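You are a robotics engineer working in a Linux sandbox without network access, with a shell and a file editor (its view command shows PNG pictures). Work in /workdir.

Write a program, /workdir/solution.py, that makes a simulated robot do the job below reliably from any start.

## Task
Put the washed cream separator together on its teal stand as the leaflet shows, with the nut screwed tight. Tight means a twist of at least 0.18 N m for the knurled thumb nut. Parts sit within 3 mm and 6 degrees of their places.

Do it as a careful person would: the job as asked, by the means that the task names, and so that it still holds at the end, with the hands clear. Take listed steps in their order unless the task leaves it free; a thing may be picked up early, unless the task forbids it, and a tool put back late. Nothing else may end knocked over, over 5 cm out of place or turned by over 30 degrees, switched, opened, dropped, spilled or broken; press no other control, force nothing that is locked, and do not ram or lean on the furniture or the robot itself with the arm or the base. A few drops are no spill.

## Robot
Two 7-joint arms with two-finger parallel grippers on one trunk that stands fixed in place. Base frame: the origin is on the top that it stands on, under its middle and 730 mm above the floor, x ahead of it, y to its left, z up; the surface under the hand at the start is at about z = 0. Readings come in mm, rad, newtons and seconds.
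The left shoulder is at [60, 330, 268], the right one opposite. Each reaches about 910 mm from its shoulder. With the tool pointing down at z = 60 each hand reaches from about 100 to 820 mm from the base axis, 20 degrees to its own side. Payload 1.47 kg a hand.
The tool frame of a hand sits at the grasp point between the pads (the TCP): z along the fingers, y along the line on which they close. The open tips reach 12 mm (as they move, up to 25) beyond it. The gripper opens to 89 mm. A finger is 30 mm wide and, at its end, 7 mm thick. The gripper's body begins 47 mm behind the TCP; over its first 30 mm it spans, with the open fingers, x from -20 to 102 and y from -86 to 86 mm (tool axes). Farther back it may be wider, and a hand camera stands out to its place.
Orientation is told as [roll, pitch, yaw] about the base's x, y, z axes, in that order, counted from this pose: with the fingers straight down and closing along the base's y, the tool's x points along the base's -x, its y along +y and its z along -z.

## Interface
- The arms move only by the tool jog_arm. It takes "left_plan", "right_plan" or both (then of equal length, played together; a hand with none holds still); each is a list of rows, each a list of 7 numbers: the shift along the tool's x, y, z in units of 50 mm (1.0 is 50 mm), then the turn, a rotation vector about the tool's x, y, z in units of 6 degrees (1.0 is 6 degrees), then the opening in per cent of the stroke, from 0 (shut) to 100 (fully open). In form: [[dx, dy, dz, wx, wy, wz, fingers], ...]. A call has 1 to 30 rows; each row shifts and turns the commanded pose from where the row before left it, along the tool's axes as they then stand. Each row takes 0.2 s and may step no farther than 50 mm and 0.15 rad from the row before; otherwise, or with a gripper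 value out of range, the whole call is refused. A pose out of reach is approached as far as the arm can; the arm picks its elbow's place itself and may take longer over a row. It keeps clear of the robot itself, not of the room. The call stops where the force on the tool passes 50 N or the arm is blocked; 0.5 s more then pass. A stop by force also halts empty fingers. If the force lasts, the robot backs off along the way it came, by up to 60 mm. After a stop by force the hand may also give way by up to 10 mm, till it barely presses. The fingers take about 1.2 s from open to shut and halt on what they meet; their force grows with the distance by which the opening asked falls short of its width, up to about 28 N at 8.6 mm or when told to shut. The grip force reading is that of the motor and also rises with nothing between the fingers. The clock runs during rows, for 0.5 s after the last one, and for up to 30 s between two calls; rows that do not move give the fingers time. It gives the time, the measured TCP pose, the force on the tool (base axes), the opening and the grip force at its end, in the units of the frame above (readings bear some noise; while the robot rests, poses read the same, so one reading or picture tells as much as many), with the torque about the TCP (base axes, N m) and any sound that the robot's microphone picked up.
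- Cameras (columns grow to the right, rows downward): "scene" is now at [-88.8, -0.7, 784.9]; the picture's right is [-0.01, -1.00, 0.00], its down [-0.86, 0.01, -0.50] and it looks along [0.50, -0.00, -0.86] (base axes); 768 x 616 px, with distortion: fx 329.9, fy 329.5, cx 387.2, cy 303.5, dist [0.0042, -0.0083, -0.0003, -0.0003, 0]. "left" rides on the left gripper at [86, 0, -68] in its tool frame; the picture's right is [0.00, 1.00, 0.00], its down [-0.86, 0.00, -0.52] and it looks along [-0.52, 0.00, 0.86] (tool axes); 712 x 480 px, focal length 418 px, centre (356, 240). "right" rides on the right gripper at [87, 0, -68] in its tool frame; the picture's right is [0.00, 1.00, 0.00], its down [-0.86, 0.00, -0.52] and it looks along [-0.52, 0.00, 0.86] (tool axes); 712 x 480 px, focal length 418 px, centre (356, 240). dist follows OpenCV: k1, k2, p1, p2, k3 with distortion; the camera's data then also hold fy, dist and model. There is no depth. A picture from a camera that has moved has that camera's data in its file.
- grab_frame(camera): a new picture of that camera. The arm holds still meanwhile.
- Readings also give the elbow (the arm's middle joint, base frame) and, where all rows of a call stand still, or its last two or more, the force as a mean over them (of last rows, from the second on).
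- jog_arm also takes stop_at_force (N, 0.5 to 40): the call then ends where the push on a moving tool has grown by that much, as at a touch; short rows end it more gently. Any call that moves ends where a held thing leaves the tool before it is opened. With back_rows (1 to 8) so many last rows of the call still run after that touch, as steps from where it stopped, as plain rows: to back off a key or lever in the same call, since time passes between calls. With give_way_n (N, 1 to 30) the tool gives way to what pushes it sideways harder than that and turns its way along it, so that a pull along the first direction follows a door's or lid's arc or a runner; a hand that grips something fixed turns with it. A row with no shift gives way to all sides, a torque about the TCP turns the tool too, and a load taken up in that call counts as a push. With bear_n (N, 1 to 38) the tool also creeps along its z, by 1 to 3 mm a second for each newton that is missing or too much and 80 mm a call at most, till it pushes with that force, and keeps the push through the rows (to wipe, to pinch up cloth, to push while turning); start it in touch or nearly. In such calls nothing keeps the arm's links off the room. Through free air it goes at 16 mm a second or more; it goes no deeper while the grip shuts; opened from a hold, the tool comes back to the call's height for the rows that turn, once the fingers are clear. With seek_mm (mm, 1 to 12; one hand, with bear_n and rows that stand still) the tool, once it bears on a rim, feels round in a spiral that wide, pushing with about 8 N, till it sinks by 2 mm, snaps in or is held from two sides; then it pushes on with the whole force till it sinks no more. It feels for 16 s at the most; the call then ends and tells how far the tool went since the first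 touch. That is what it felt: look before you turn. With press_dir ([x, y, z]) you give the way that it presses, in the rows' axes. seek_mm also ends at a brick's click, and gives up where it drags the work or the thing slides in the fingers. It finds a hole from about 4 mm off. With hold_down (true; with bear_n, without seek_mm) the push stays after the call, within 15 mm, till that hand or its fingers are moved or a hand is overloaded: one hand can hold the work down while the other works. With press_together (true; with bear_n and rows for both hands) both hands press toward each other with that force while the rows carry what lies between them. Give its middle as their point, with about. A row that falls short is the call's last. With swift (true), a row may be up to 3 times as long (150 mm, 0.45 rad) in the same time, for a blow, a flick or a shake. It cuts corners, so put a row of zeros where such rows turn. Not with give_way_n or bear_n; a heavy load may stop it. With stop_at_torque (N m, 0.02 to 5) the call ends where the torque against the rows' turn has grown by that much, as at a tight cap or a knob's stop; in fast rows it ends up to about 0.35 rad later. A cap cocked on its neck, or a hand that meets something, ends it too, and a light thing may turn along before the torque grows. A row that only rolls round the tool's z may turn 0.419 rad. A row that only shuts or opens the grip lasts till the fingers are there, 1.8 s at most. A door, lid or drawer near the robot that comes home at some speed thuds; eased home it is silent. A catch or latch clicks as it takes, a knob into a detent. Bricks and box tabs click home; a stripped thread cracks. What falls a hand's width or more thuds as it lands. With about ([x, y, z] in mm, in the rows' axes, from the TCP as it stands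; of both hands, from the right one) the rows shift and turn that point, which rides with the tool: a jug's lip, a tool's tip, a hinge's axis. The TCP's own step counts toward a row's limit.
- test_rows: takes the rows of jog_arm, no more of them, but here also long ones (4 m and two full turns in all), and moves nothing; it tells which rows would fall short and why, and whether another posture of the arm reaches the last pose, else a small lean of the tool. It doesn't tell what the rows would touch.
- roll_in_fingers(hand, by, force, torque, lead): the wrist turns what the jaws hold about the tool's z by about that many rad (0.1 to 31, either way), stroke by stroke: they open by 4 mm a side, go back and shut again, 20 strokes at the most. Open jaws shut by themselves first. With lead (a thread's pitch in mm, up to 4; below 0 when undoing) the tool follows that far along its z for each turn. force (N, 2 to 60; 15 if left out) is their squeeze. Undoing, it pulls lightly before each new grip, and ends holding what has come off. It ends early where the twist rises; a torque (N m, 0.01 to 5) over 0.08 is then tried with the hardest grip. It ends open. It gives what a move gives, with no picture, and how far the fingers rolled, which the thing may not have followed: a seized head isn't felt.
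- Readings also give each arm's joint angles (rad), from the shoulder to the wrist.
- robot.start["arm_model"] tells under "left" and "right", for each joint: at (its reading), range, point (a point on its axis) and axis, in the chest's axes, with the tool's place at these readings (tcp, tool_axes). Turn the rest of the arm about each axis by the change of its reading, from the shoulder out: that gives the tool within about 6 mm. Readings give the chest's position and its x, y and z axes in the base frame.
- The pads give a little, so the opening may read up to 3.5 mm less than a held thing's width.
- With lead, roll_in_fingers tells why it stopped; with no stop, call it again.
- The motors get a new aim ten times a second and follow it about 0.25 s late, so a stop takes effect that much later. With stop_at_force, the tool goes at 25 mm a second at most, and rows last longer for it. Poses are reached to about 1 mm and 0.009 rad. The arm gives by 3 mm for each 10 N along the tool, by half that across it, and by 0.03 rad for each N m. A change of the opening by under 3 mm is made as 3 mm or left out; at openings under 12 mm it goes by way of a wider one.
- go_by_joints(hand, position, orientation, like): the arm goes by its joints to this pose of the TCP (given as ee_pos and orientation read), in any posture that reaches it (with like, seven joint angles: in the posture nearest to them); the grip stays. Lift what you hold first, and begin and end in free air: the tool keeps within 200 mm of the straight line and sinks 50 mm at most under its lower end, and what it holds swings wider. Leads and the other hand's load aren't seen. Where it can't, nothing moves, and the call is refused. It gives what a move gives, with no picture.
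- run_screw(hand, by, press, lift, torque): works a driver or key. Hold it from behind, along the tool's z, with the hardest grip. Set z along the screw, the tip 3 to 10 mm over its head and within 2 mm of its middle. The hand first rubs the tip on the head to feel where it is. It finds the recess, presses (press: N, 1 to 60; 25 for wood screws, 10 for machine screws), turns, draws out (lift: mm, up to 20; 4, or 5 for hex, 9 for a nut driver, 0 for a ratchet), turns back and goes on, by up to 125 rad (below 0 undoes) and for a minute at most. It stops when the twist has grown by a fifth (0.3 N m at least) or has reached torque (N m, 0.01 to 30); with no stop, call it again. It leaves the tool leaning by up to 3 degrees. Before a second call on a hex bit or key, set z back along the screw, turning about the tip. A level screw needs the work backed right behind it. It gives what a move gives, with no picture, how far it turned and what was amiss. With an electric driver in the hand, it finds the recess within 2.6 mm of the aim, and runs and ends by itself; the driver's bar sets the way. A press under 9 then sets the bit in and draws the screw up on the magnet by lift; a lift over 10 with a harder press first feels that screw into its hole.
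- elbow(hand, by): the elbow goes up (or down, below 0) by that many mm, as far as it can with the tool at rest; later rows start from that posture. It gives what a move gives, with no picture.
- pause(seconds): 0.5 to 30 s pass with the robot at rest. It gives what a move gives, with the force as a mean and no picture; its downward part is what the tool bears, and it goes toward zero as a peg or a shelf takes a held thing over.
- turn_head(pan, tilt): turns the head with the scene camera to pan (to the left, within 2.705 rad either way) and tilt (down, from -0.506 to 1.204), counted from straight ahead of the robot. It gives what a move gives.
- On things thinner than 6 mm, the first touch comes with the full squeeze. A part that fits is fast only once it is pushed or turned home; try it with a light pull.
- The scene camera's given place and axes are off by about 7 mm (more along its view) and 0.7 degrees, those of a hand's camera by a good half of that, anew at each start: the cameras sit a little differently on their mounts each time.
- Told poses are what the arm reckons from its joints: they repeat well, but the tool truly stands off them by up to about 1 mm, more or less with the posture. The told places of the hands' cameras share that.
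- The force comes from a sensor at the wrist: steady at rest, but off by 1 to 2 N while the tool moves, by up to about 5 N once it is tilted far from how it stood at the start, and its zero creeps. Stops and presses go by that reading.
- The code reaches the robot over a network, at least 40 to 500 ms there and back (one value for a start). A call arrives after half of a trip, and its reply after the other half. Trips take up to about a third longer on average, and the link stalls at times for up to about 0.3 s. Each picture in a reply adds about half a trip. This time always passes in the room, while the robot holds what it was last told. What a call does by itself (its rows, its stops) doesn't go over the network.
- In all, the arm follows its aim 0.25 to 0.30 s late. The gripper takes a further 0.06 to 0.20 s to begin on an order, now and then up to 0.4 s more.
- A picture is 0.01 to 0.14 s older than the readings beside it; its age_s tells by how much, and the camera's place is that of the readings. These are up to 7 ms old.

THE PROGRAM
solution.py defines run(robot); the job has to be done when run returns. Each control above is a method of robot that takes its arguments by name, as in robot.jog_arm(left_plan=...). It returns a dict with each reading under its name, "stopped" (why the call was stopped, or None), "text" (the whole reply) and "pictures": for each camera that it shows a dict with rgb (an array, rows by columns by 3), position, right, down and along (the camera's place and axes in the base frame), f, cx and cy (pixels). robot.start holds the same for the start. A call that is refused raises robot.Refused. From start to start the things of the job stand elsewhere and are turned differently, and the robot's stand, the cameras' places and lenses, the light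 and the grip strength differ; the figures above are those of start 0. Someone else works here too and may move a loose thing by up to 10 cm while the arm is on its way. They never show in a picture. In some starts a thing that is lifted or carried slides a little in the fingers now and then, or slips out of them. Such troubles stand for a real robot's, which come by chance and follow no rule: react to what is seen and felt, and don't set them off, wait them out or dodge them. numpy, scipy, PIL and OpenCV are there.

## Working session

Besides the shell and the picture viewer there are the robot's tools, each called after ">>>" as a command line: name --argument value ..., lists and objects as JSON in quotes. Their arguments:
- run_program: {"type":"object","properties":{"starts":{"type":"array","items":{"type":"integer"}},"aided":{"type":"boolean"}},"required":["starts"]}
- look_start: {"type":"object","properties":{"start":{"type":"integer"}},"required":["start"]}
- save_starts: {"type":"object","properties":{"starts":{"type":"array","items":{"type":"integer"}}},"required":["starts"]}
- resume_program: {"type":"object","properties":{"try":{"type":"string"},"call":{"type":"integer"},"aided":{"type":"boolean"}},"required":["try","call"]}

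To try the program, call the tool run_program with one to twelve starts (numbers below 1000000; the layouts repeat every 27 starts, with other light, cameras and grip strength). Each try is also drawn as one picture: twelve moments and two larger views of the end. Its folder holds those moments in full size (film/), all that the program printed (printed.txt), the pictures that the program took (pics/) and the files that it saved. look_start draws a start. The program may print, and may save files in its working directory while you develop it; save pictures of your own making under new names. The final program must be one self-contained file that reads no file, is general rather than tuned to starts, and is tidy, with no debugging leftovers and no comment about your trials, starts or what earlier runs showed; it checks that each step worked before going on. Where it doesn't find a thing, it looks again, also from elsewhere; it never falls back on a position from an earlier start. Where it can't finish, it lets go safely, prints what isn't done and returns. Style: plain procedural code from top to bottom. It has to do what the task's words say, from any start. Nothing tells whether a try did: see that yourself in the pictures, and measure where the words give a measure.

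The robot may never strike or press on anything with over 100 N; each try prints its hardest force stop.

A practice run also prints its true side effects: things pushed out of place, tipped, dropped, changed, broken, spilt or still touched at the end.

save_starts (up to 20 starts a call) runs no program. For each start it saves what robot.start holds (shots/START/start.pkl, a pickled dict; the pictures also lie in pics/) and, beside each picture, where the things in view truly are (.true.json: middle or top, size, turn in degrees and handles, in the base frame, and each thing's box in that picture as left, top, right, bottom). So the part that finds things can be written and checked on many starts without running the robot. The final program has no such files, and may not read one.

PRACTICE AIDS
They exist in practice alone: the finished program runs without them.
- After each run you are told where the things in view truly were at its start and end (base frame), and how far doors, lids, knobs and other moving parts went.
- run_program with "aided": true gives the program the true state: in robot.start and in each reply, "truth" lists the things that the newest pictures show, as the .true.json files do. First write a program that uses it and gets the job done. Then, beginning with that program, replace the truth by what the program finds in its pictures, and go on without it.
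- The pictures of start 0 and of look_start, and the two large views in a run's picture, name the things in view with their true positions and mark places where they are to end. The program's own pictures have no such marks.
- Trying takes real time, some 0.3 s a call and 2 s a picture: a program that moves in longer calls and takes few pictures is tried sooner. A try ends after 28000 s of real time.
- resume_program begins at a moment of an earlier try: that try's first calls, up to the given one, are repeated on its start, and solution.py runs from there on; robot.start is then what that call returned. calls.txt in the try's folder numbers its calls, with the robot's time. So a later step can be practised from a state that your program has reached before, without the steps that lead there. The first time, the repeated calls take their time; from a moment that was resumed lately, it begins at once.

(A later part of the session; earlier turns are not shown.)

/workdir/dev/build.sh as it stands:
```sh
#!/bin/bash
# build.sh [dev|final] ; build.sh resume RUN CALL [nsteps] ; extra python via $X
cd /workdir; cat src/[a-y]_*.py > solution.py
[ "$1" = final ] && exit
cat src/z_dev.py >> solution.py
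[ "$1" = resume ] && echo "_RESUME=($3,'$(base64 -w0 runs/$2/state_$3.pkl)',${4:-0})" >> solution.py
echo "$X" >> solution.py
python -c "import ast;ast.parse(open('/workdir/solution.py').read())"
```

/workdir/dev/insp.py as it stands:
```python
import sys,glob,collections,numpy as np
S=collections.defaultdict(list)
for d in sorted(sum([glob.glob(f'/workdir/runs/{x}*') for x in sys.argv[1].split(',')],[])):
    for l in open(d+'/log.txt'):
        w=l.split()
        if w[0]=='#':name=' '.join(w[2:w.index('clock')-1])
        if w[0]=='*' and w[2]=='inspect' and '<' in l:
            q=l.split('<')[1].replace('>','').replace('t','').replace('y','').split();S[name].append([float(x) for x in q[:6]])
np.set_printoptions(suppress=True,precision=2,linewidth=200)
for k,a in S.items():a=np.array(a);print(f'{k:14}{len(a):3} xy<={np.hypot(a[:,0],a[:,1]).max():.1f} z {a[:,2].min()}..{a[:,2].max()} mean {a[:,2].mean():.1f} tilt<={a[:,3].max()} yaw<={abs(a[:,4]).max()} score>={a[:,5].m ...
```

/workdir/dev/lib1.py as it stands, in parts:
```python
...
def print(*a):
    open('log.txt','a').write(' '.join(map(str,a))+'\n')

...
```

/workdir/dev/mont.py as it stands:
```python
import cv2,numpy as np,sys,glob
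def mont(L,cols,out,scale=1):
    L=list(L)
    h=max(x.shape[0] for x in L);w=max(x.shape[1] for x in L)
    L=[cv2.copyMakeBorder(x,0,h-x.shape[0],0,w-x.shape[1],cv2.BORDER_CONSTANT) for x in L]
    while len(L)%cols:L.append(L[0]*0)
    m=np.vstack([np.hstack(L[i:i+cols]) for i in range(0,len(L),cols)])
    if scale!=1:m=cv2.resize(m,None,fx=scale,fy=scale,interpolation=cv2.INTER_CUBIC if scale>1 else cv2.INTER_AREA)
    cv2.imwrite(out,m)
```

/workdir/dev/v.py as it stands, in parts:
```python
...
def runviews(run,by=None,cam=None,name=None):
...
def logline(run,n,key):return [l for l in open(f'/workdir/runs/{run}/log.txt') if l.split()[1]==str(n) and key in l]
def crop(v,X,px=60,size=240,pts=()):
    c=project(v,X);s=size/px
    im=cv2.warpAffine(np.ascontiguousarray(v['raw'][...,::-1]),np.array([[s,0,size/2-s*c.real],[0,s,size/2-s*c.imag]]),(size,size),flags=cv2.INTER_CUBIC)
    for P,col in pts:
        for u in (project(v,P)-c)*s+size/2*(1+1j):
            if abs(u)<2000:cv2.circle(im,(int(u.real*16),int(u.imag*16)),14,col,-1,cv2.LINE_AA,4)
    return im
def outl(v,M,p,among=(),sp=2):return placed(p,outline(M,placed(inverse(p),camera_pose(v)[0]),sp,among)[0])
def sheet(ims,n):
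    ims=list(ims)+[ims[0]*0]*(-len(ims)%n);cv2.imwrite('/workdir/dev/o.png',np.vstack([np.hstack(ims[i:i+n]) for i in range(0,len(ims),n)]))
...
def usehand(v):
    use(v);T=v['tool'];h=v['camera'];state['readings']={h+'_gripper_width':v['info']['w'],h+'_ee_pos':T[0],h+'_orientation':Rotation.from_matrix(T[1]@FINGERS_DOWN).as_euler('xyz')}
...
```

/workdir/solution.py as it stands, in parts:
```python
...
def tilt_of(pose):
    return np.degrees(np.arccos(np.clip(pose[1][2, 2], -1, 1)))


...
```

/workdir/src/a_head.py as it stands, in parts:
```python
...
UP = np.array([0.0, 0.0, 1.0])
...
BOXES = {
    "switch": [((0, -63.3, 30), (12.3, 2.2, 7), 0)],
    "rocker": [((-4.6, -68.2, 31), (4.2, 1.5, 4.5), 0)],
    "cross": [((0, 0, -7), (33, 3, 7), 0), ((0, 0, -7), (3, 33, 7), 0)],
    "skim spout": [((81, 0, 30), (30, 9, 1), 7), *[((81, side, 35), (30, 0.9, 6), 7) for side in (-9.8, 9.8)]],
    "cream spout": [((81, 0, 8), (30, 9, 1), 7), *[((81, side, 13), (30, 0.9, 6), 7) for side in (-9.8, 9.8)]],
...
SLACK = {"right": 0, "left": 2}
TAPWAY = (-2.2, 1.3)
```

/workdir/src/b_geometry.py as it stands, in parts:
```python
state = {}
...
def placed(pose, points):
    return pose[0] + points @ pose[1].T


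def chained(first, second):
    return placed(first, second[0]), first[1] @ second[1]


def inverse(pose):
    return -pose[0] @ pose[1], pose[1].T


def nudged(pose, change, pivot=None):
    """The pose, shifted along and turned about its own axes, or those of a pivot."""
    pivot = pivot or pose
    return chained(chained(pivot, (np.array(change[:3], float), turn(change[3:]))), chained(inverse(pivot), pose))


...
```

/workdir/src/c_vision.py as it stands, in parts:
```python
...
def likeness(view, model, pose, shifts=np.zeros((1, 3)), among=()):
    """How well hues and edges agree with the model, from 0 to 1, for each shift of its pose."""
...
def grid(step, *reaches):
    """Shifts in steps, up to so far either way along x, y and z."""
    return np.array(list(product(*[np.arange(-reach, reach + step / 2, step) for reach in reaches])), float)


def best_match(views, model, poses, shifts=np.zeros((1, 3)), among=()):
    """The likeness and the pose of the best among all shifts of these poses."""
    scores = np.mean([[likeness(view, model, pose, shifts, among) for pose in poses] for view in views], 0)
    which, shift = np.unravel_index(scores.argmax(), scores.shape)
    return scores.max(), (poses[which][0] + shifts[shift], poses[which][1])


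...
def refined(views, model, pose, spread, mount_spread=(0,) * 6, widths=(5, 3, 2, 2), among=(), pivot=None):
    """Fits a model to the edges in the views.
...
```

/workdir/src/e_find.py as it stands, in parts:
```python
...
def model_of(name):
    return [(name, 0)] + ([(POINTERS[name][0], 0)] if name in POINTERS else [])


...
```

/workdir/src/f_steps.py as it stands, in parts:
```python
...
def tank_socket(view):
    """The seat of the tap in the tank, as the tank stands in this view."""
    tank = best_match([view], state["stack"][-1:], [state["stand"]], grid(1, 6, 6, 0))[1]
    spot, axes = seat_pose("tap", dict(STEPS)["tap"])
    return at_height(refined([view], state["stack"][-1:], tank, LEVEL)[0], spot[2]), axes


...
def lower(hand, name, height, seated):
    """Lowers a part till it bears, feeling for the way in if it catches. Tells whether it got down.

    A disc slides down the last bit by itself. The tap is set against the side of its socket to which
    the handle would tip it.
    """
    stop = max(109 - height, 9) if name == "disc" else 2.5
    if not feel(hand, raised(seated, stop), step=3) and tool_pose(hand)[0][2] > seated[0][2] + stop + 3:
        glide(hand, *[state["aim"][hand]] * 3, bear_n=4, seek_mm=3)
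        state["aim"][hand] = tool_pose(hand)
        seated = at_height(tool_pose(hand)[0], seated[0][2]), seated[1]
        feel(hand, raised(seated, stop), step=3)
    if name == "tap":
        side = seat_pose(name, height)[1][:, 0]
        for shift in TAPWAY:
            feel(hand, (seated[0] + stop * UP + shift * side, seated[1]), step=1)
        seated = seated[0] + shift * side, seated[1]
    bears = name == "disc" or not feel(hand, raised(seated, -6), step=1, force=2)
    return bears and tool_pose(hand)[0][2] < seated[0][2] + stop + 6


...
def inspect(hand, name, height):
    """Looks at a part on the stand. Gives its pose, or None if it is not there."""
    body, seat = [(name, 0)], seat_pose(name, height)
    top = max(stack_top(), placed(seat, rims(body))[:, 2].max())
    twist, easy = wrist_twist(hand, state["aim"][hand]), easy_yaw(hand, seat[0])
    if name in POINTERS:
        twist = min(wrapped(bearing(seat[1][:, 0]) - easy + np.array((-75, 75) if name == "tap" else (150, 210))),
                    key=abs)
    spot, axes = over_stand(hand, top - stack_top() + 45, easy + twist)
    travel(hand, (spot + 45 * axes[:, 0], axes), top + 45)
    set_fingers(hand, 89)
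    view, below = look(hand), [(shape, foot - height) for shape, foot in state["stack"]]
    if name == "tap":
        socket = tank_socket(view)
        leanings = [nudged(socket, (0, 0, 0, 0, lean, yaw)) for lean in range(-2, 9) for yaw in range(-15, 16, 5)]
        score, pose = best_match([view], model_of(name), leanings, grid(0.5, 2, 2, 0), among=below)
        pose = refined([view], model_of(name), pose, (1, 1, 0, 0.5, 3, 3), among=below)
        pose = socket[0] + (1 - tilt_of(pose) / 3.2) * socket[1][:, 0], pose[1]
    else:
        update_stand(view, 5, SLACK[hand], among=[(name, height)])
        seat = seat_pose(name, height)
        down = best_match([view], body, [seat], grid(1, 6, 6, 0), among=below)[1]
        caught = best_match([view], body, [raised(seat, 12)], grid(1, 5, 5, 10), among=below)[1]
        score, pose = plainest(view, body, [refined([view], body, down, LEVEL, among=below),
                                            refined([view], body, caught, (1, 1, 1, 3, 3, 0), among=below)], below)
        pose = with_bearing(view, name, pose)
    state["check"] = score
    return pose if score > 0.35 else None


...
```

```bash
cd /workdir && rm -f dev/o.png && cat > dev/t.py <<'EOF'
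exec(open('/workdir/dev/v.py').read())
V=runviews('038_start12',by=['inspect'])
ims=[]
for v in V[0],V[2],V[5]:
    usehand(v);s=tank_socket(v);print(s[0])
    L=logline('038_start12',v['info']['n'],'inspect')[0];w=L.split('<')[1].split('>')[0].split()
    lean,yaw=float(w[3][1:]),float(w[4][1:])
    below=[(a,f-209) for a,f in state['stack']]
    leanings = [nudged(s, (0, 0, 0, 0, lean, yaw)) for lean in range(-2, 9) for yaw in range(-15, 16, 5)]
    score, pose = best_match([v], model_of('tap'), leanings, grid(0.5, 2, 2, 0), among=below)
    pose = refined([v], model_of('tap'), pose, (1, 1, 0, 0.5, 3, 3), among=below)
    ims.append(crop(v,placed(s,55*UP),420,500,[(outl(v,model_of('tap'),pose,below),(255,255,0))]))
sheet(ims,3)
EOF
python dev/t.py
```

```text
[450.8 -91.  221. ]
[451.6 -91.2 221. ]
[451.8 -91.3 221. ]
```

View /workdir/dev/o.png

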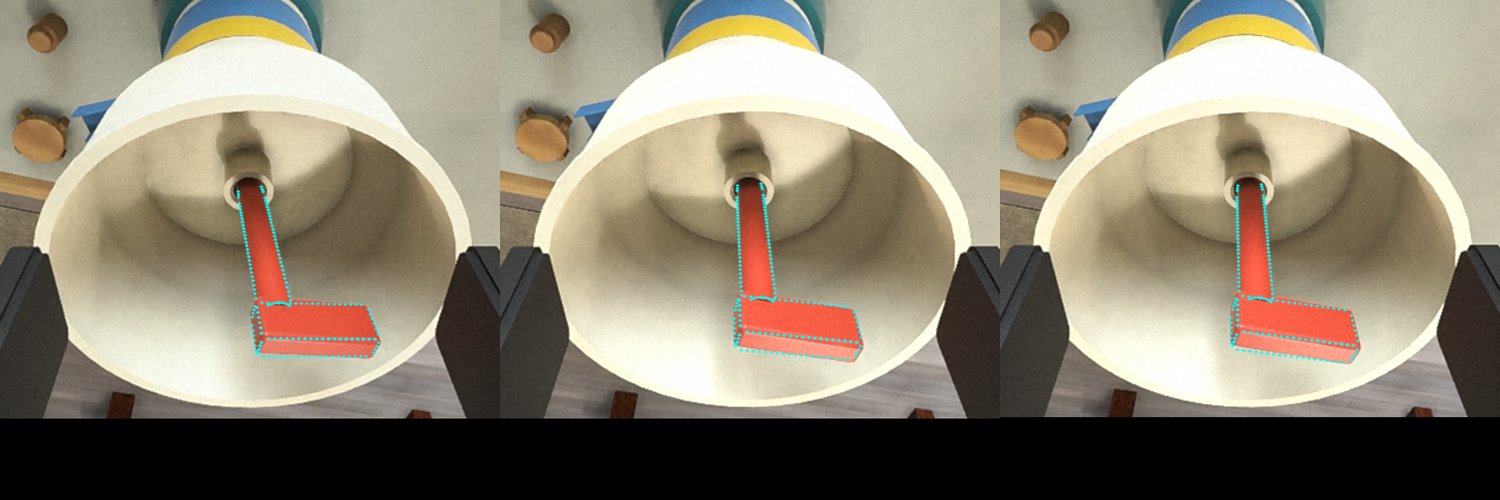

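```bash
cd /workdir && rm -f dev/o.png && cat > dev/t.py <<'EOF'
exec(open('/workdir/dev/v.py').read())
V=runviews('038_start12',by=['inspect'])
ims=[];items=[]
for v in V[:7]:
    usehand(v);s=tank_socket(v)
    below=[(a,f-209) for a,f in state['stack']]
    leanings = [nudged(s, (0, 0, 0, 0, lean, 0)) for lean in range(-2, 9)]
    score, pose = best_match([v], model_of('tap'), leanings, grid(0.5, 2, 2, 0), among=below)
    pose = refined([v], model_of('tap'), pose, (1, 1, 0, 0.5, 3, 0), among=below)
    items.append([v,pose])
for v,pose in items[0],items[4],items[5]:
    ims.append(crop(v,placed(pose,np.array([12,0,87.])),150,500,[(outl(v,model_of('tap'),pose,below),(255,255,0))]))
sheet(ims,3)
EOF
python dev/t.py
```

```text
(no output)
```

View /workdir/dev/o.png

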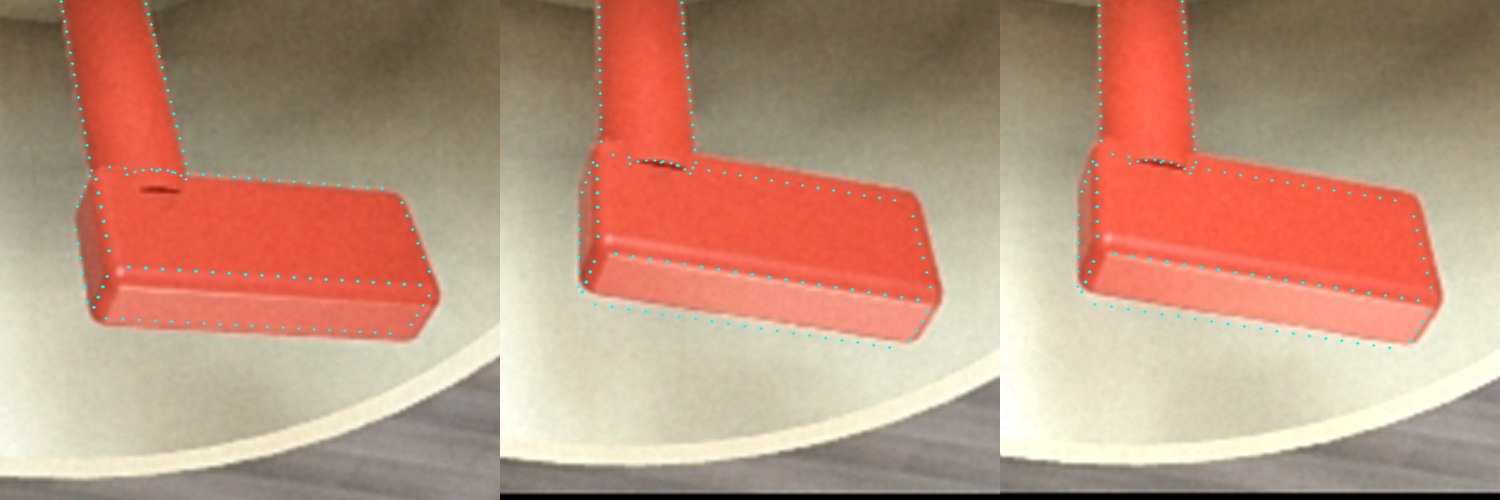

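```bash
cd /workdir && cat > dev/t.py <<'EOF'
exec(open('/workdir/dev/v.py').read())
V=runviews('038_start12',by=['inspect'])[:7]
S=[]
for v in V:
    usehand(v);S.append(tank_socket(v))
below=[(a,f-209) for a,f in state['stack']]
def go():
    out=[]
    for v,s in zip(V,S):
        leanings = [nudged(s, (0, 0, 0, roll, lean, 0)) for lean in range(-2, 9) for roll in(-2,-1,0,1,2)]
        score, pose = best_match([v], model_of('tap'), leanings, grid(0.5, 1.5, 1.5, 0), among=below[-1:])
        pose = refined([v], model_of('tap'), pose, (1, 1, 0.5, 2, 3, 3), among=below[-1:])
        o=chained(inverse(s),pose);r=Rotation.from_matrix(o[1]).as_rotvec(degrees=True)
        out.append([*o[0],*r,10*likeness(v,model_of('tap'),pose,among=below[-1:])[0]])
    return np.array(out)
for box in [((12, 0, 87), (19.8, 4.6, 6.8), 0),((12.5, 0, 87), (20.6, 4.6, 6.6), 0),((13, 0, 87), (20.6, 4.6, 6.6), 0),((12, 0, 87), (20.6, 4.6, 6.6), 0),((12.5, 0, 87), (20.2, 4.6, 6.6), 0)]:
    BOXES['handle']=[box];a=go();print(box,a[:,-1].mean());print(a.T[2:])
EOF
python dev/t.py
```

```text
((12, 0, 87), (19.8, 4.6, 6.8), 0) 6.220893126675493
[[ 0.1  0.2  0.2  0.   0.2  0.1  0.2]
 [ 2.2  0.8 -0.5  1.2 -2.3 -0.3 -2.4]
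 [ 6.9  7.   1.6  7.3  0.4  0.8  1.9]
 [-0.7  3.8  3.  -1.   0.   1.9  0.3]
 [ 6.1  6.6  6.   6.1  6.6  5.8  6.3]]
((12.5, 0, 87), (20.6, 4.6, 6.6), 0) 6.511926960304967
[[ 0.1  0.1  0.  -0.1  0.  -0.1  0. ]
 [-1.2 -1.1 -2.  -1.3 -1.2 -0.2 -1.2]
 [ 6.1  6.2  0.8  6.4  0.6  1.   2.2]
 [ 0.8  0.5 -0.1  0.5 -0.2  2.8 -0.1]
 [ 6.8  6.5  6.6  6.3  6.6  6.5  6.3]]
((13, 0, 87), (20.6, 4.6, 6.6), 0) 6.455125071715652
[[ 0.   0.   0.   0.1  0.   0.   0. ]
 [ 2.1 -0.9 -1.3  0.8 -1.2 -1.2 -1.1]
 [ 7.5  5.7  0.5  7.1  0.1  0.1  1.6]
 [-1.6  1.1  0.2 -0.7  0.5 -0.5  0.5]
 [ 6.7  6.5  6.4  6.3  6.7  6.3  6.4]]
((12, 0, 87), (20.6, 4.6, 6.6), 0) 6.06156140165415
[[ 0.1 -0.1 -0.1  0.1 -0.1 -0.  -0.1]
 [ 1.7 -0.3  0.   0.7  0.4  0.7 -1.9]
 [ 7.9  6.9  2.1  7.1  2.1  1.8  2.4]
 [ 0.5 -0.7  1.7 -1.   1.4  2.  -0.3]
 [ 6.3  5.6  6.   5.6  6.4  6.2  6.3]]
((12.5, 0, 87), (20.2, 4.6, 6.6), 0) 6.244496788513978
[[-0.1 -0.1  0.   0.2 -0.   0.1  0. ]
 [-0.1 -0.9 -0.7  0.9 -1.1 -0.2 -1.1]
 [ 6.6  5.9  1.1  7.2  0.5  0.3  1.7]
 [-0.3  0.7  2.2  2.  -0.1 -0.8  0.4]
 [ 6.7  6.3  6.4  6.   6.4  5.5  6.3]]
```

```bash
cd /workdir && python - <<'EOF'
import re
def sub(f,a,b):
    s=open(f).read();assert s.count(a)==1,(f,a,s.count(a));open(f,'w').write(s.replace(a,b))
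sub('src/a_head.py','((12, 0, 87), (19.8, 4.6, 6.8), 0)','((12.5, 0, 87), (20.6, 4.6, 6.6), 0)')
sub('src/a_head.py','TAPWAY = (-2.2, 1.3)\n','')
sub('src/f_steps.py','for shift in TAPWAY:','for shift in (-3.5, 1.5):')
sub('src/f_steps.py','''        leanings = [nudged(socket, (0, 0, 0, 0, lean, yaw)) for lean in range(-2, 9) for yaw in range(-15, 16, 5)]
        score, pose = best_match([view], model_of(name), leanings, grid(0.5, 2, 2, 0), among=below)
        pose = refined([view], model_of(name), pose, (1, 1, 0, 0.5, 3, 3), among=below)
        pose = socket[0] + (1 - tilt_of(pose) / 3.2) * socket[1][:, 0], pose[1]
''','''        leanings = [nudged(socket, (0, 0, 0, *angles)) for angles in product((-1.5, 0, 1.5), range(8), (-9, 0, 9))]
        score, pose = best_match([view], model_of(name), leanings, grid(0.5, 1.5, 1.5, 0), among=below)
        pose = socket[0], refined([view], model_of(name), pose, (1, 1, 0.5, 2, 3, 3), among=below)[1]
''')
EOF
cat > dev/names.py <<'EOF'
# undefined / unused global names in solution.py
import ast,builtins,sys
src=open('/workdir/solution.py').read();t=ast.parse(src)
G=set(dir(builtins))
for n in t.body:
    if isinstance(n,ast.FunctionDef):G.add(n.name)
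    elif isinstance(n,(ast.Import,ast.ImportFrom)):G|={(a.asname or a.name) for a in n.names}
    else:G|={x.id for x in ast.walk(n) if isinstance(x,ast.Name) and isinstance(x.ctx,ast.Store)}
used={x.id for x in ast.walk(t) if isinstance(x,ast.Name) and isinstance(x.ctx,ast.Load)}
for n in t.body:
    if isinstance(n,ast.FunctionDef):
        L={x.id for x in ast.walk(n) if isinstance(x,ast.Name) and isinstance(x.ctx,ast.Store)}|{x.arg for x in ast.walk(n) if isinstance(x,ast.arg)}|{x.name for x in ast.walk(n) if isinstance(x,(ast.FunctionDef,ast.ExceptHandler))}
        U={x.id for x in ast.walk(n) if isinstance(x,ast.Name) and isinstance(x.ctx,ast.Load)}
        if U-L-G:print('undefined',n.name,U-L-G)
        if L-U-{n.name,'_',None}:print('unused local',n.name,L-U-{n.name,'_',None})
        if (L&G)-{n.name}-set(dir(builtins)):print('shadows',n.name,(L&G)-{n.name})
print('unused',G-set(dir(builtins))-used-{'run'})
print('long',[i+1 for i,l in enumerate(src.split('\n')) if len(l)>120])
EOF
dev/build.sh final; python dev/names.py; dev/build.sh
```

```text
shadows without_fingers {'side'}
shadows faces_of {'side'}
shadows unhidden {'side'}
shadows outline {'side'}
shadows paired_edges {'side'}
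shadows glide {'k'}
shadows grip_pose {'side'}
shadows choose_grip {'side'}
shadows lower {'side'}
shadows put_seal_on {'side'}
unused {'tilt_of'}
long [746]
```

>>> run_program --starts '[14,16,17,18]' --aided true

```text
start 14: the program ran to its end; ended at 1088 s after 510 calls; force stops 0; side effects: none; picture: runs/039_start14/film.png
truly, at the start (base frame, mm): separator stand middle [459.0, -94.0, 96.0], turned 136.0 degrees; rubber bowl seal middle [671.0, -92.0, 28.0], turned 136.0 degrees; milk distributor middle [734.0, -153.0, 35.0], turned 136.0 degrees; cone disc middle [797.0, -214.0, 36.0], turned 136.0 degrees; cone disc middle [860.0, -276.0, 36.0], turned 136.0 degrees; cone disc middle [598.0, -167.0, 36.0], turned 136.0 degrees; cone disc middle [661.0, -228.0, 36.0], turned 136.0 degrees; cone disc middle [724.0, -290.0, 36.0], turned 136.0 degrees; cone disc middle [524.0, -242.0, 36.0], turned 136.0 degrees; cone disc middle [588.0, -303.0, 36.0], turned 136.0 degrees; cone disc middle [651.0, -365.0, 36.0], turned 136.0 degrees; brass parting disc middle [714.0, -426.0, 44.0], turned 136.0 degrees; bowl hood middle [787.0, -351.0, 45.0], turned 136.0 degrees; skim milk pan middle [288.0, -5.0, 41.0], turned -44.0 degrees; cream pan middle [402.0, 94.0, 30.0], turned -24.0 degrees; float chamber middle [284.0, 285.0, 32.0], turned 136.0 degrees
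truly, at the end (base frame, mm): separator stand middle [459.0, -94.0, 96.0], turned 136.0 degrees; skim milk pan middle [489.0, -100.0, 125.0], turned -10.0 degrees; cream pan middle [447.0, -68.0, 166.0], turned 115.0 degrees; float chamber middle [461.0, -95.0, 198.0], turned 136.0 degrees; milk tank middle [460.0, -94.0, 253.0], turned 136.0 degrees; tank stopper middle [450.0, -84.0, 268.0], turned 136.0 degrees; separator leaflet middle [454.0, -489.0, 133.0], turned 141.0 degrees
The separator is together and the nut is tight.

start 16: the program ran to its end; ended at 1104 s after 479 calls; force stops 0; side effects: none; picture: runs/039_start16/film.png
truly, at the start (base frame, mm): separator stand middle [457.0, -101.0, 96.0], turned 134.0 degrees; rubber bowl seal middle [669.0, -106.0, 28.0], turned 134.0 degrees; milk distributor middle [730.0, -170.0, 35.0], turned 134.0 degrees; cone disc middle [791.0, -233.0, 36.0], turned 134.0 degrees; cone disc middle [851.0, -297.0, 36.0], turned 134.0 degrees; cone disc middle [593.0, -179.0, 36.0], turned 134.0 degrees; cone disc middle [654.0, -242.0, 36.0], turned 134.0 degrees; cone disc middle [715.0, -306.0, 36.0], turned 134.0 degrees; cone disc middle [517.0, -251.0, 36.0], turned 134.0 degrees; cone disc middle [578.0, -315.0, 36.0], turned 134.0 degrees; cone disc middle [639.0, -378.0, 36.0], turned 134.0 degrees; brass parting disc middle [699.0, -442.0, 44.0], turned 134.0 degrees; bowl hood middle [775.0, -370.0, 45.0], turned 134.0 degrees; skim milk pan middle [290.0, -5.0, 41.0], turned -46.0 degrees; cream pan middle [408.0, 89.0, 30.0], turned -26.0 degrees; float chamber middle [297.0, 285.0, 32.0], turned 134.0 degrees
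truly, at the end (base frame, mm): separator stand middle [457.0, -101.0, 96.0], turned 134.0 degrees; skim milk pan middle [487.0, -108.0, 125.0], turned -13.0 degrees; cream pan middle [446.0, -74.0, 166.0], turned 113.0 degrees; float chamber middle [457.0, -102.0, 198.0], turned 134.0 degrees; milk tank middle [456.0, -101.0, 253.0], turned 132.0 degrees; tank stopper middle [446.0, -90.0, 268.0], turned 134.0 degrees; separator leaflet middle [400.0, -519.0, 133.0], turned 146.0 degrees
The separator is together and the nut is tight.

start 17: the program ran to its end; ended at 1087 s after 513 calls; force stops 0; side effects: none; picture: runs/039_start17/film.png
truly, at the start (base frame, mm): separator stand middle [464.0, -94.0, 96.0], turned 136.0 degrees; rubber bowl seal middle [676.0, -90.0, 28.0], turned 136.0 degrees; milk distributor middle [740.0, -150.0, 35.0], turned 136.0 degrees; cone disc middle [803.0, -211.0, 36.0], turned 136.0 degrees; cone disc middle [867.0, -272.0, 36.0], turned 136.0 degrees; cone disc middle [604.0, -165.0, 36.0], turned 136.0 degrees; cone disc middle [667.0, -226.0, 36.0], turned 136.0 degrees; cone disc middle [731.0, -287.0, 36.0], turned 136.0 degrees; cone disc middle [531.0, -241.0, 36.0], turned 136.0 degrees; cone disc middle [595.0, -302.0, 36.0], turned 136.0 degrees; cone disc middle [658.0, -363.0, 36.0], turned 136.0 degrees; brass parting disc middle [722.0, -424.0, 44.0], turned 136.0 degrees; bowl hood middle [794.0, -348.0, 45.0], turned 136.0 degrees; skim milk pan middle [292.0, -6.0, 41.0], turned -44.0 degrees; cream pan middle [406.0, 93.0, 30.0], turned -24.0 degrees; float chamber middle [286.0, 284.0, 32.0], turned 136.0 degrees
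truly, at the end (base frame, mm): separator stand middle [464.0, -94.0, 96.0], turned 136.0 degrees; skim milk pan middle [494.0, -99.0, 125.0], turned -9.0 degrees; cream pan middle [451.0, -67.0, 166.0], turned 116.0 degrees; float chamber middle [465.0, -96.0, 198.0], turned 137.0 degrees; milk tank middle [465.0, -94.0, 253.0], turned 139.0 degrees; tank stopper middle [455.0, -85.0, 268.0], turned 136.0 degrees; separator leaflet middle [359.0, -496.0, 133.0], turned 122.0 degrees
Trying again: the skim pan is not in the fingers.
The separator is together and the nut is tight.

start 18: the program ran to its end; ended at 1277 s after 574 calls; force stops 0; side effects: none; picture: runs/039_start18/film.png
truly, at the start (base frame, mm): separator stand middle [460.0, -99.0, 96.0], turned 136.0 degrees; rubber bowl seal middle [672.0, -95.0, 28.0], turned 136.0 degrees; milk distributor middle [735.0, -156.0, 35.0], turned 136.0 degrees; cone disc middle [799.0, -217.0, 36.0], turned 136.0 degrees; cone disc middle [863.0, -277.0, 36.0], turned 136.0 degrees; cone disc middle [599.0, -171.0, 36.0], turned 136.0 degrees; cone disc middle [663.0, -232.0, 36.0], turned 136.0 degrees; cone disc middle [726.0, -292.0, 36.0], turned 136.0 degrees; cone disc middle [527.0, -247.0, 36.0], turned 136.0 degrees; cone disc middle [590.0, -307.0, 36.0], turned 136.0 degrees; cone disc middle [654.0, -368.0, 36.0], turned 136.0 degrees; brass parting disc middle [717.0, -429.0, 44.0], turned 136.0 degrees; bowl hood middle [790.0, -353.0, 45.0], turned 136.0 degrees; skim milk pan middle [288.0, -11.0, 41.0], turned -44.0 degrees; cream pan middle [402.0, 88.0, 30.0], turned -24.0 degrees; float chamber middle [282.0, 279.0, 32.0], turned 136.0 degrees
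truly, at the end (base frame, mm): separator stand middle [460.0, -99.0, 96.0], turned 136.0 degrees; skim milk pan middle [490.0, -105.0, 125.0], turned -10.0 degrees; cream pan middle [448.0, -73.0, 166.0], turned 115.0 degrees; float chamber middle [461.0, -101.0, 198.0], turned 136.0 degrees; milk tank middle [460.0, -101.0, 253.0], turned 136.0 degrees; tank stopper middle [450.0, -91.0, 268.0], turned 136.0 degrees; separator leaflet middle [393.0, -497.0, 133.0], turned 129.0 degrees
Trying again: the seal did not land flat on the board.
Trying again: the seal did not land flat on the board.
Trying again: the nut is not in the fingers.
The separator is together and the nut is tight.
```

```bash
cd /workdir && W=330 python dev/sum.py 039 '!|END|tap|tank'; python dev/insp.py 039; cat runs/039*/printed.txt
```

```text
>> 039_start14
  59 distributor 91: v0.69 h<-4.9 -0.3 49.9 t8.9 0.67 t159.1 !74[jog_ <457.9 -95.6 153.0 t9.1 y-170.3> bear_n seek_mm the right tool went since the first touch: [-0.1, -0.2, -] t153.1 I<1.2 0.6 0.0 t0.0 y0.0> 0.75 T[460,-94,126] z[103,149] t0 y140
  419 tank 200: v0.66 h<-0.2 -65.8 90.6 t2.9 0.59 t298.5 I<0.7 0.3 0.0 t0.0 y0.0> 0.65 T[459,-94,96] z[12,179] t0 y136
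  440 tap 209: v0.72 h<13.8 -0.1 106.1 t1.6 0.69 t327.7 I<1.8 -0.7 0.0 t7.0 y-0.9> 0.78 T[459,-94,96] z[12,179] t0 y136 t327.8 !474[reseat] I<-0.9 0.6 0.0 t6.9 y-0.7> 0.72 T[459,-94,96] z[12,179] t0 y136 t327.7 !489[reseat] I<-0.8 0.4 0.0 t4.6 y-0.0> 0.71 T[459,-94,96] z[12,179] t0 y136 t327.5 !504[reseat] I<-0.3 0.1 0.0 t1.0 y-1.
  510 END left 0 clock 1088.10 wall 2521 cpu 85:
>> 039_start16
  418 tank 200: v0.67 h<0.8 -65.7 92.1 t3.1 0.58 t299.8 I<0.6 -0.6 0.0 t0.0 y0.0> 0.67 T[457,-101,96] z[12,179] t0 y134
  439 tap 209: v0.66 h<14.8 0.1 106.3 t1.9 0.77 t327.7 I<1.0 0.8 0.0 t6.9 y-0.7> 0.75 T[457,-101,96] z[12,179] t0 y134 t328.1 !473[reseat] I<0.2 0.4 0.0 t2.2 y-0.1> 0.70 T[457,-101,96] z[12,179] t0 y134
  479 END left 0 clock 1103.60 wall 2562 cpu 83:
>> 039_start17
  60 distributor 91: v0.76 h<-6.8 0.1 51.3 t9.5 0.77 t216.4 !75[jog_ <463.5 -94.0 153.5 t8.2 y-169.8> bear_n seek_mm the right tool went since the first touch: [-0.2, -0.2, -] t152.9 I<1.1 0.1 0.0 t0.0 y0.0> 0.72 T[465,-94,126] z[103,149] t0 y137
  285 nut 156: v0 !close_look v2 v0.64 h<-0.8 -0.0 28.4 t0.1 0.59 t206.6 t205.2 t201.8 t199.5 t197.2 I<-0.3 -0.1 0.0 t0.0 y0.0> 0.59 T[464,-94,96] z[12,179] t0 y136 calibrate [1.03, 3.13, -4.88, -0.45, -0.37, 0.15] <464.8 -94.1 12.0 t0.0 y0.0> read_switch <464.8 -94.1 12.0 t0.0 y136.3>
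  340 skim pan 84: v6 v0.72 !355[jog_ <226.0 1.9 179.4 t0.2 y106.0> stopped in row 2 (left hand): the held thing left the tool] !359[put_back] v6 v0.69 h<0.3 -48.1 73.7 t0.1 0.60 t169.3 I<-0.6 -0.3 0.0 t0.0 y0.0> 0.69 T[493,-99,125] z[96,154] t0 y-9
  450 tank 200: v0.65 h<-0.3 -66.5 91.6 t2.8 0.59 t299.8 I<0.5 0.6 0.0 t0.0 y0.0> 0.63 T[464,-94,96] z[12,179] t0 y136
  471 tap 209: v0.70 h<14.6 -0.0 106.8 t1.5 0.78 t344.3 !486[jog_ <455.0 -87.5 328.2 t1.3 y136.9> bear_n seek_mm the left tool went since the first touch: [-1.4, -2.6, 0.0] t328.1 I<2.2 2.5 0.0 t6.0 y0.2> 0.76 T[464,-94,96] z[12,179] t0 y136 t327.9 !507[reseat] I<-0.8 0.1 0.0 t1.5 y0.2> 0.76 T[464,-94,96] z[12,179] t0 y136
  513 END left 0 clock 1087.20 wall 2607 cpu 130:
>> 039_start18
  20 seal 88: v13 v0.82 !42[put_back] v13 v0.73 !66[put_back] v13 v0.82 t37.2 t125.2 I<-0.4 0.6 0.0 t0.0 y0.0> 0.78 T[459,-99,102] z[100,104] t1 y179
  111 distributor 91: v0.69 h<-5.0 0.3 49.6 t9.0 0.74 t165.5 !126[jog_ <456.2 -99.2 152.7 t9.6 y-171.5> bear_n seek_mm the right tool went since the first touch: [-1.7, 0.0, -0] t153.5 t153.5 I<0.1 0.7 0.0 t0.0 y0.0> 0.74 T[460,-99,126] z[103,149] t0 y130
  322 hood 91: v0.63 h<-17.4 0.4 74.0 t16.1 0.76 t189.8 !337[jog_ <456.6 -99.7 180.3 t16.1 y179.9> bear_n seek_mm the right tool went since the first touch: [0.0, -0.6, -6] t179.5 I<0.8 0.3 0.0 t0.0 y0.0> 0.72 T[460,-99,136] z[103,169] t1 y137
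  345 nut 156: v0.76 !353[jog_ <591.5 -5.2 71.2 t0.2 y-150.0> stopped in row 6 (right hand): the held thing left the tool] !355[put_back] v2 v0.73 h<0.1 0.1 27.1 t0.4 0.45 t205.4 t203.8 t200.4 t197.6 t195.5 I<0.1 -0.1 0.0 t0.0 y0.0> 0.81 T[460,-99,96] z[12,179] t0 y136 calibrate [-0.93, -0.41, 7.73, 0.25, -0.23, -0.32] <459.2 -99.
  498 tank 200: v0.59 h<-0.5 -65.8 91.9 t3.0 0.49 t300.1 I<-0.7 -0.4 0.0 t0.0 y0.0> 0.56 T[460,-99,96] z[12,179] t0 y136
  519 tap 209: v0.67 h<14.3 0.2 106.3 t1.7 0.77 t328.1 I<1.5 1.0 0.0 t6.5 y0.0> 0.73 T[460,-99,96] z[12,179] t0 y136 t328.0 !553[reseat] I<-0.3 -0.8 0.0 t6.1 y-0.0> 0.73 T[460,-99,96] z[12,179] t0 y136 t327.8 !568[reseat] I<-0.9 0.8 0.0 t2.0 y0.1> 0.72 T[460,-99,96] z[12,179] t0 y136
  574 END left 0 clock 1276.70 wall 2820 cpu 204:
seal            4 xy<=0.8 z 0.0..0.0 mean 0.0 tilt<=0.0 yaw<=0.0 score>=0.75
distributor     4 xy<=1.3 z 0.0..0.0 mean 0.0 tilt<=0.0 yaw<=0.0 score>=0.72
disc           32 xy<=1.7 z 0.0..0.0 mean 0.0 tilt<=0.0 yaw<=0.0 score>=0.56
parting disc    4 xy<=1.0 z 0.0..0.0 mean 0.0 tilt<=0.0 yaw<=0.0 score>=0.65
hood            4 xy<=0.9 z 0.0..0.0 mean 0.0 tilt<=0.0 yaw<=0.0 score>=0.68
nut             4 xy<=0.4 z 0.0..0.0 mean 0.0 tilt<=0.0 yaw<=0.0 score>=0.59
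skim pan        4 xy<=0.7 z 0.0..0.0 mean 0.0 tilt<=0.0 yaw<=1.0 score>=0.68
cream pan       4 xy<=0.9 z 0.0..0.0 mean 0.0 tilt<=0.0 yaw<=0.5 score>=0.75
float chamber   4 xy<=1.3 z 0.0..0.0 mean 0.0 tilt<=0.0 yaw<=0.0 score>=0.73
float           4 xy<=0.5 z 0.0..0.0 mean 0.0 tilt<=0.0 yaw<=0.0 score>=0.67
tank            4 xy<=0.8 z 0.0..0.0 mean 0.0 tilt<=0.0 yaw<=0.0 score>=0.56
tap            11 xy<=3.3 z 0.0..0.0 mean 0.0 tilt<=7.0 yaw<=1.0 score>=0.68
The separator is together and the nut is tight.
The separator is together and the nut is tight.
Trying again: the skim pan is not in the fingers.
The separator is together and the nut is tight.
Trying again: the seal did not land flat on the board.
Trying again: the seal did not land flat on the board.
Trying again: the nut is not in the fingers.
The separator is together and the nut is tight.
```

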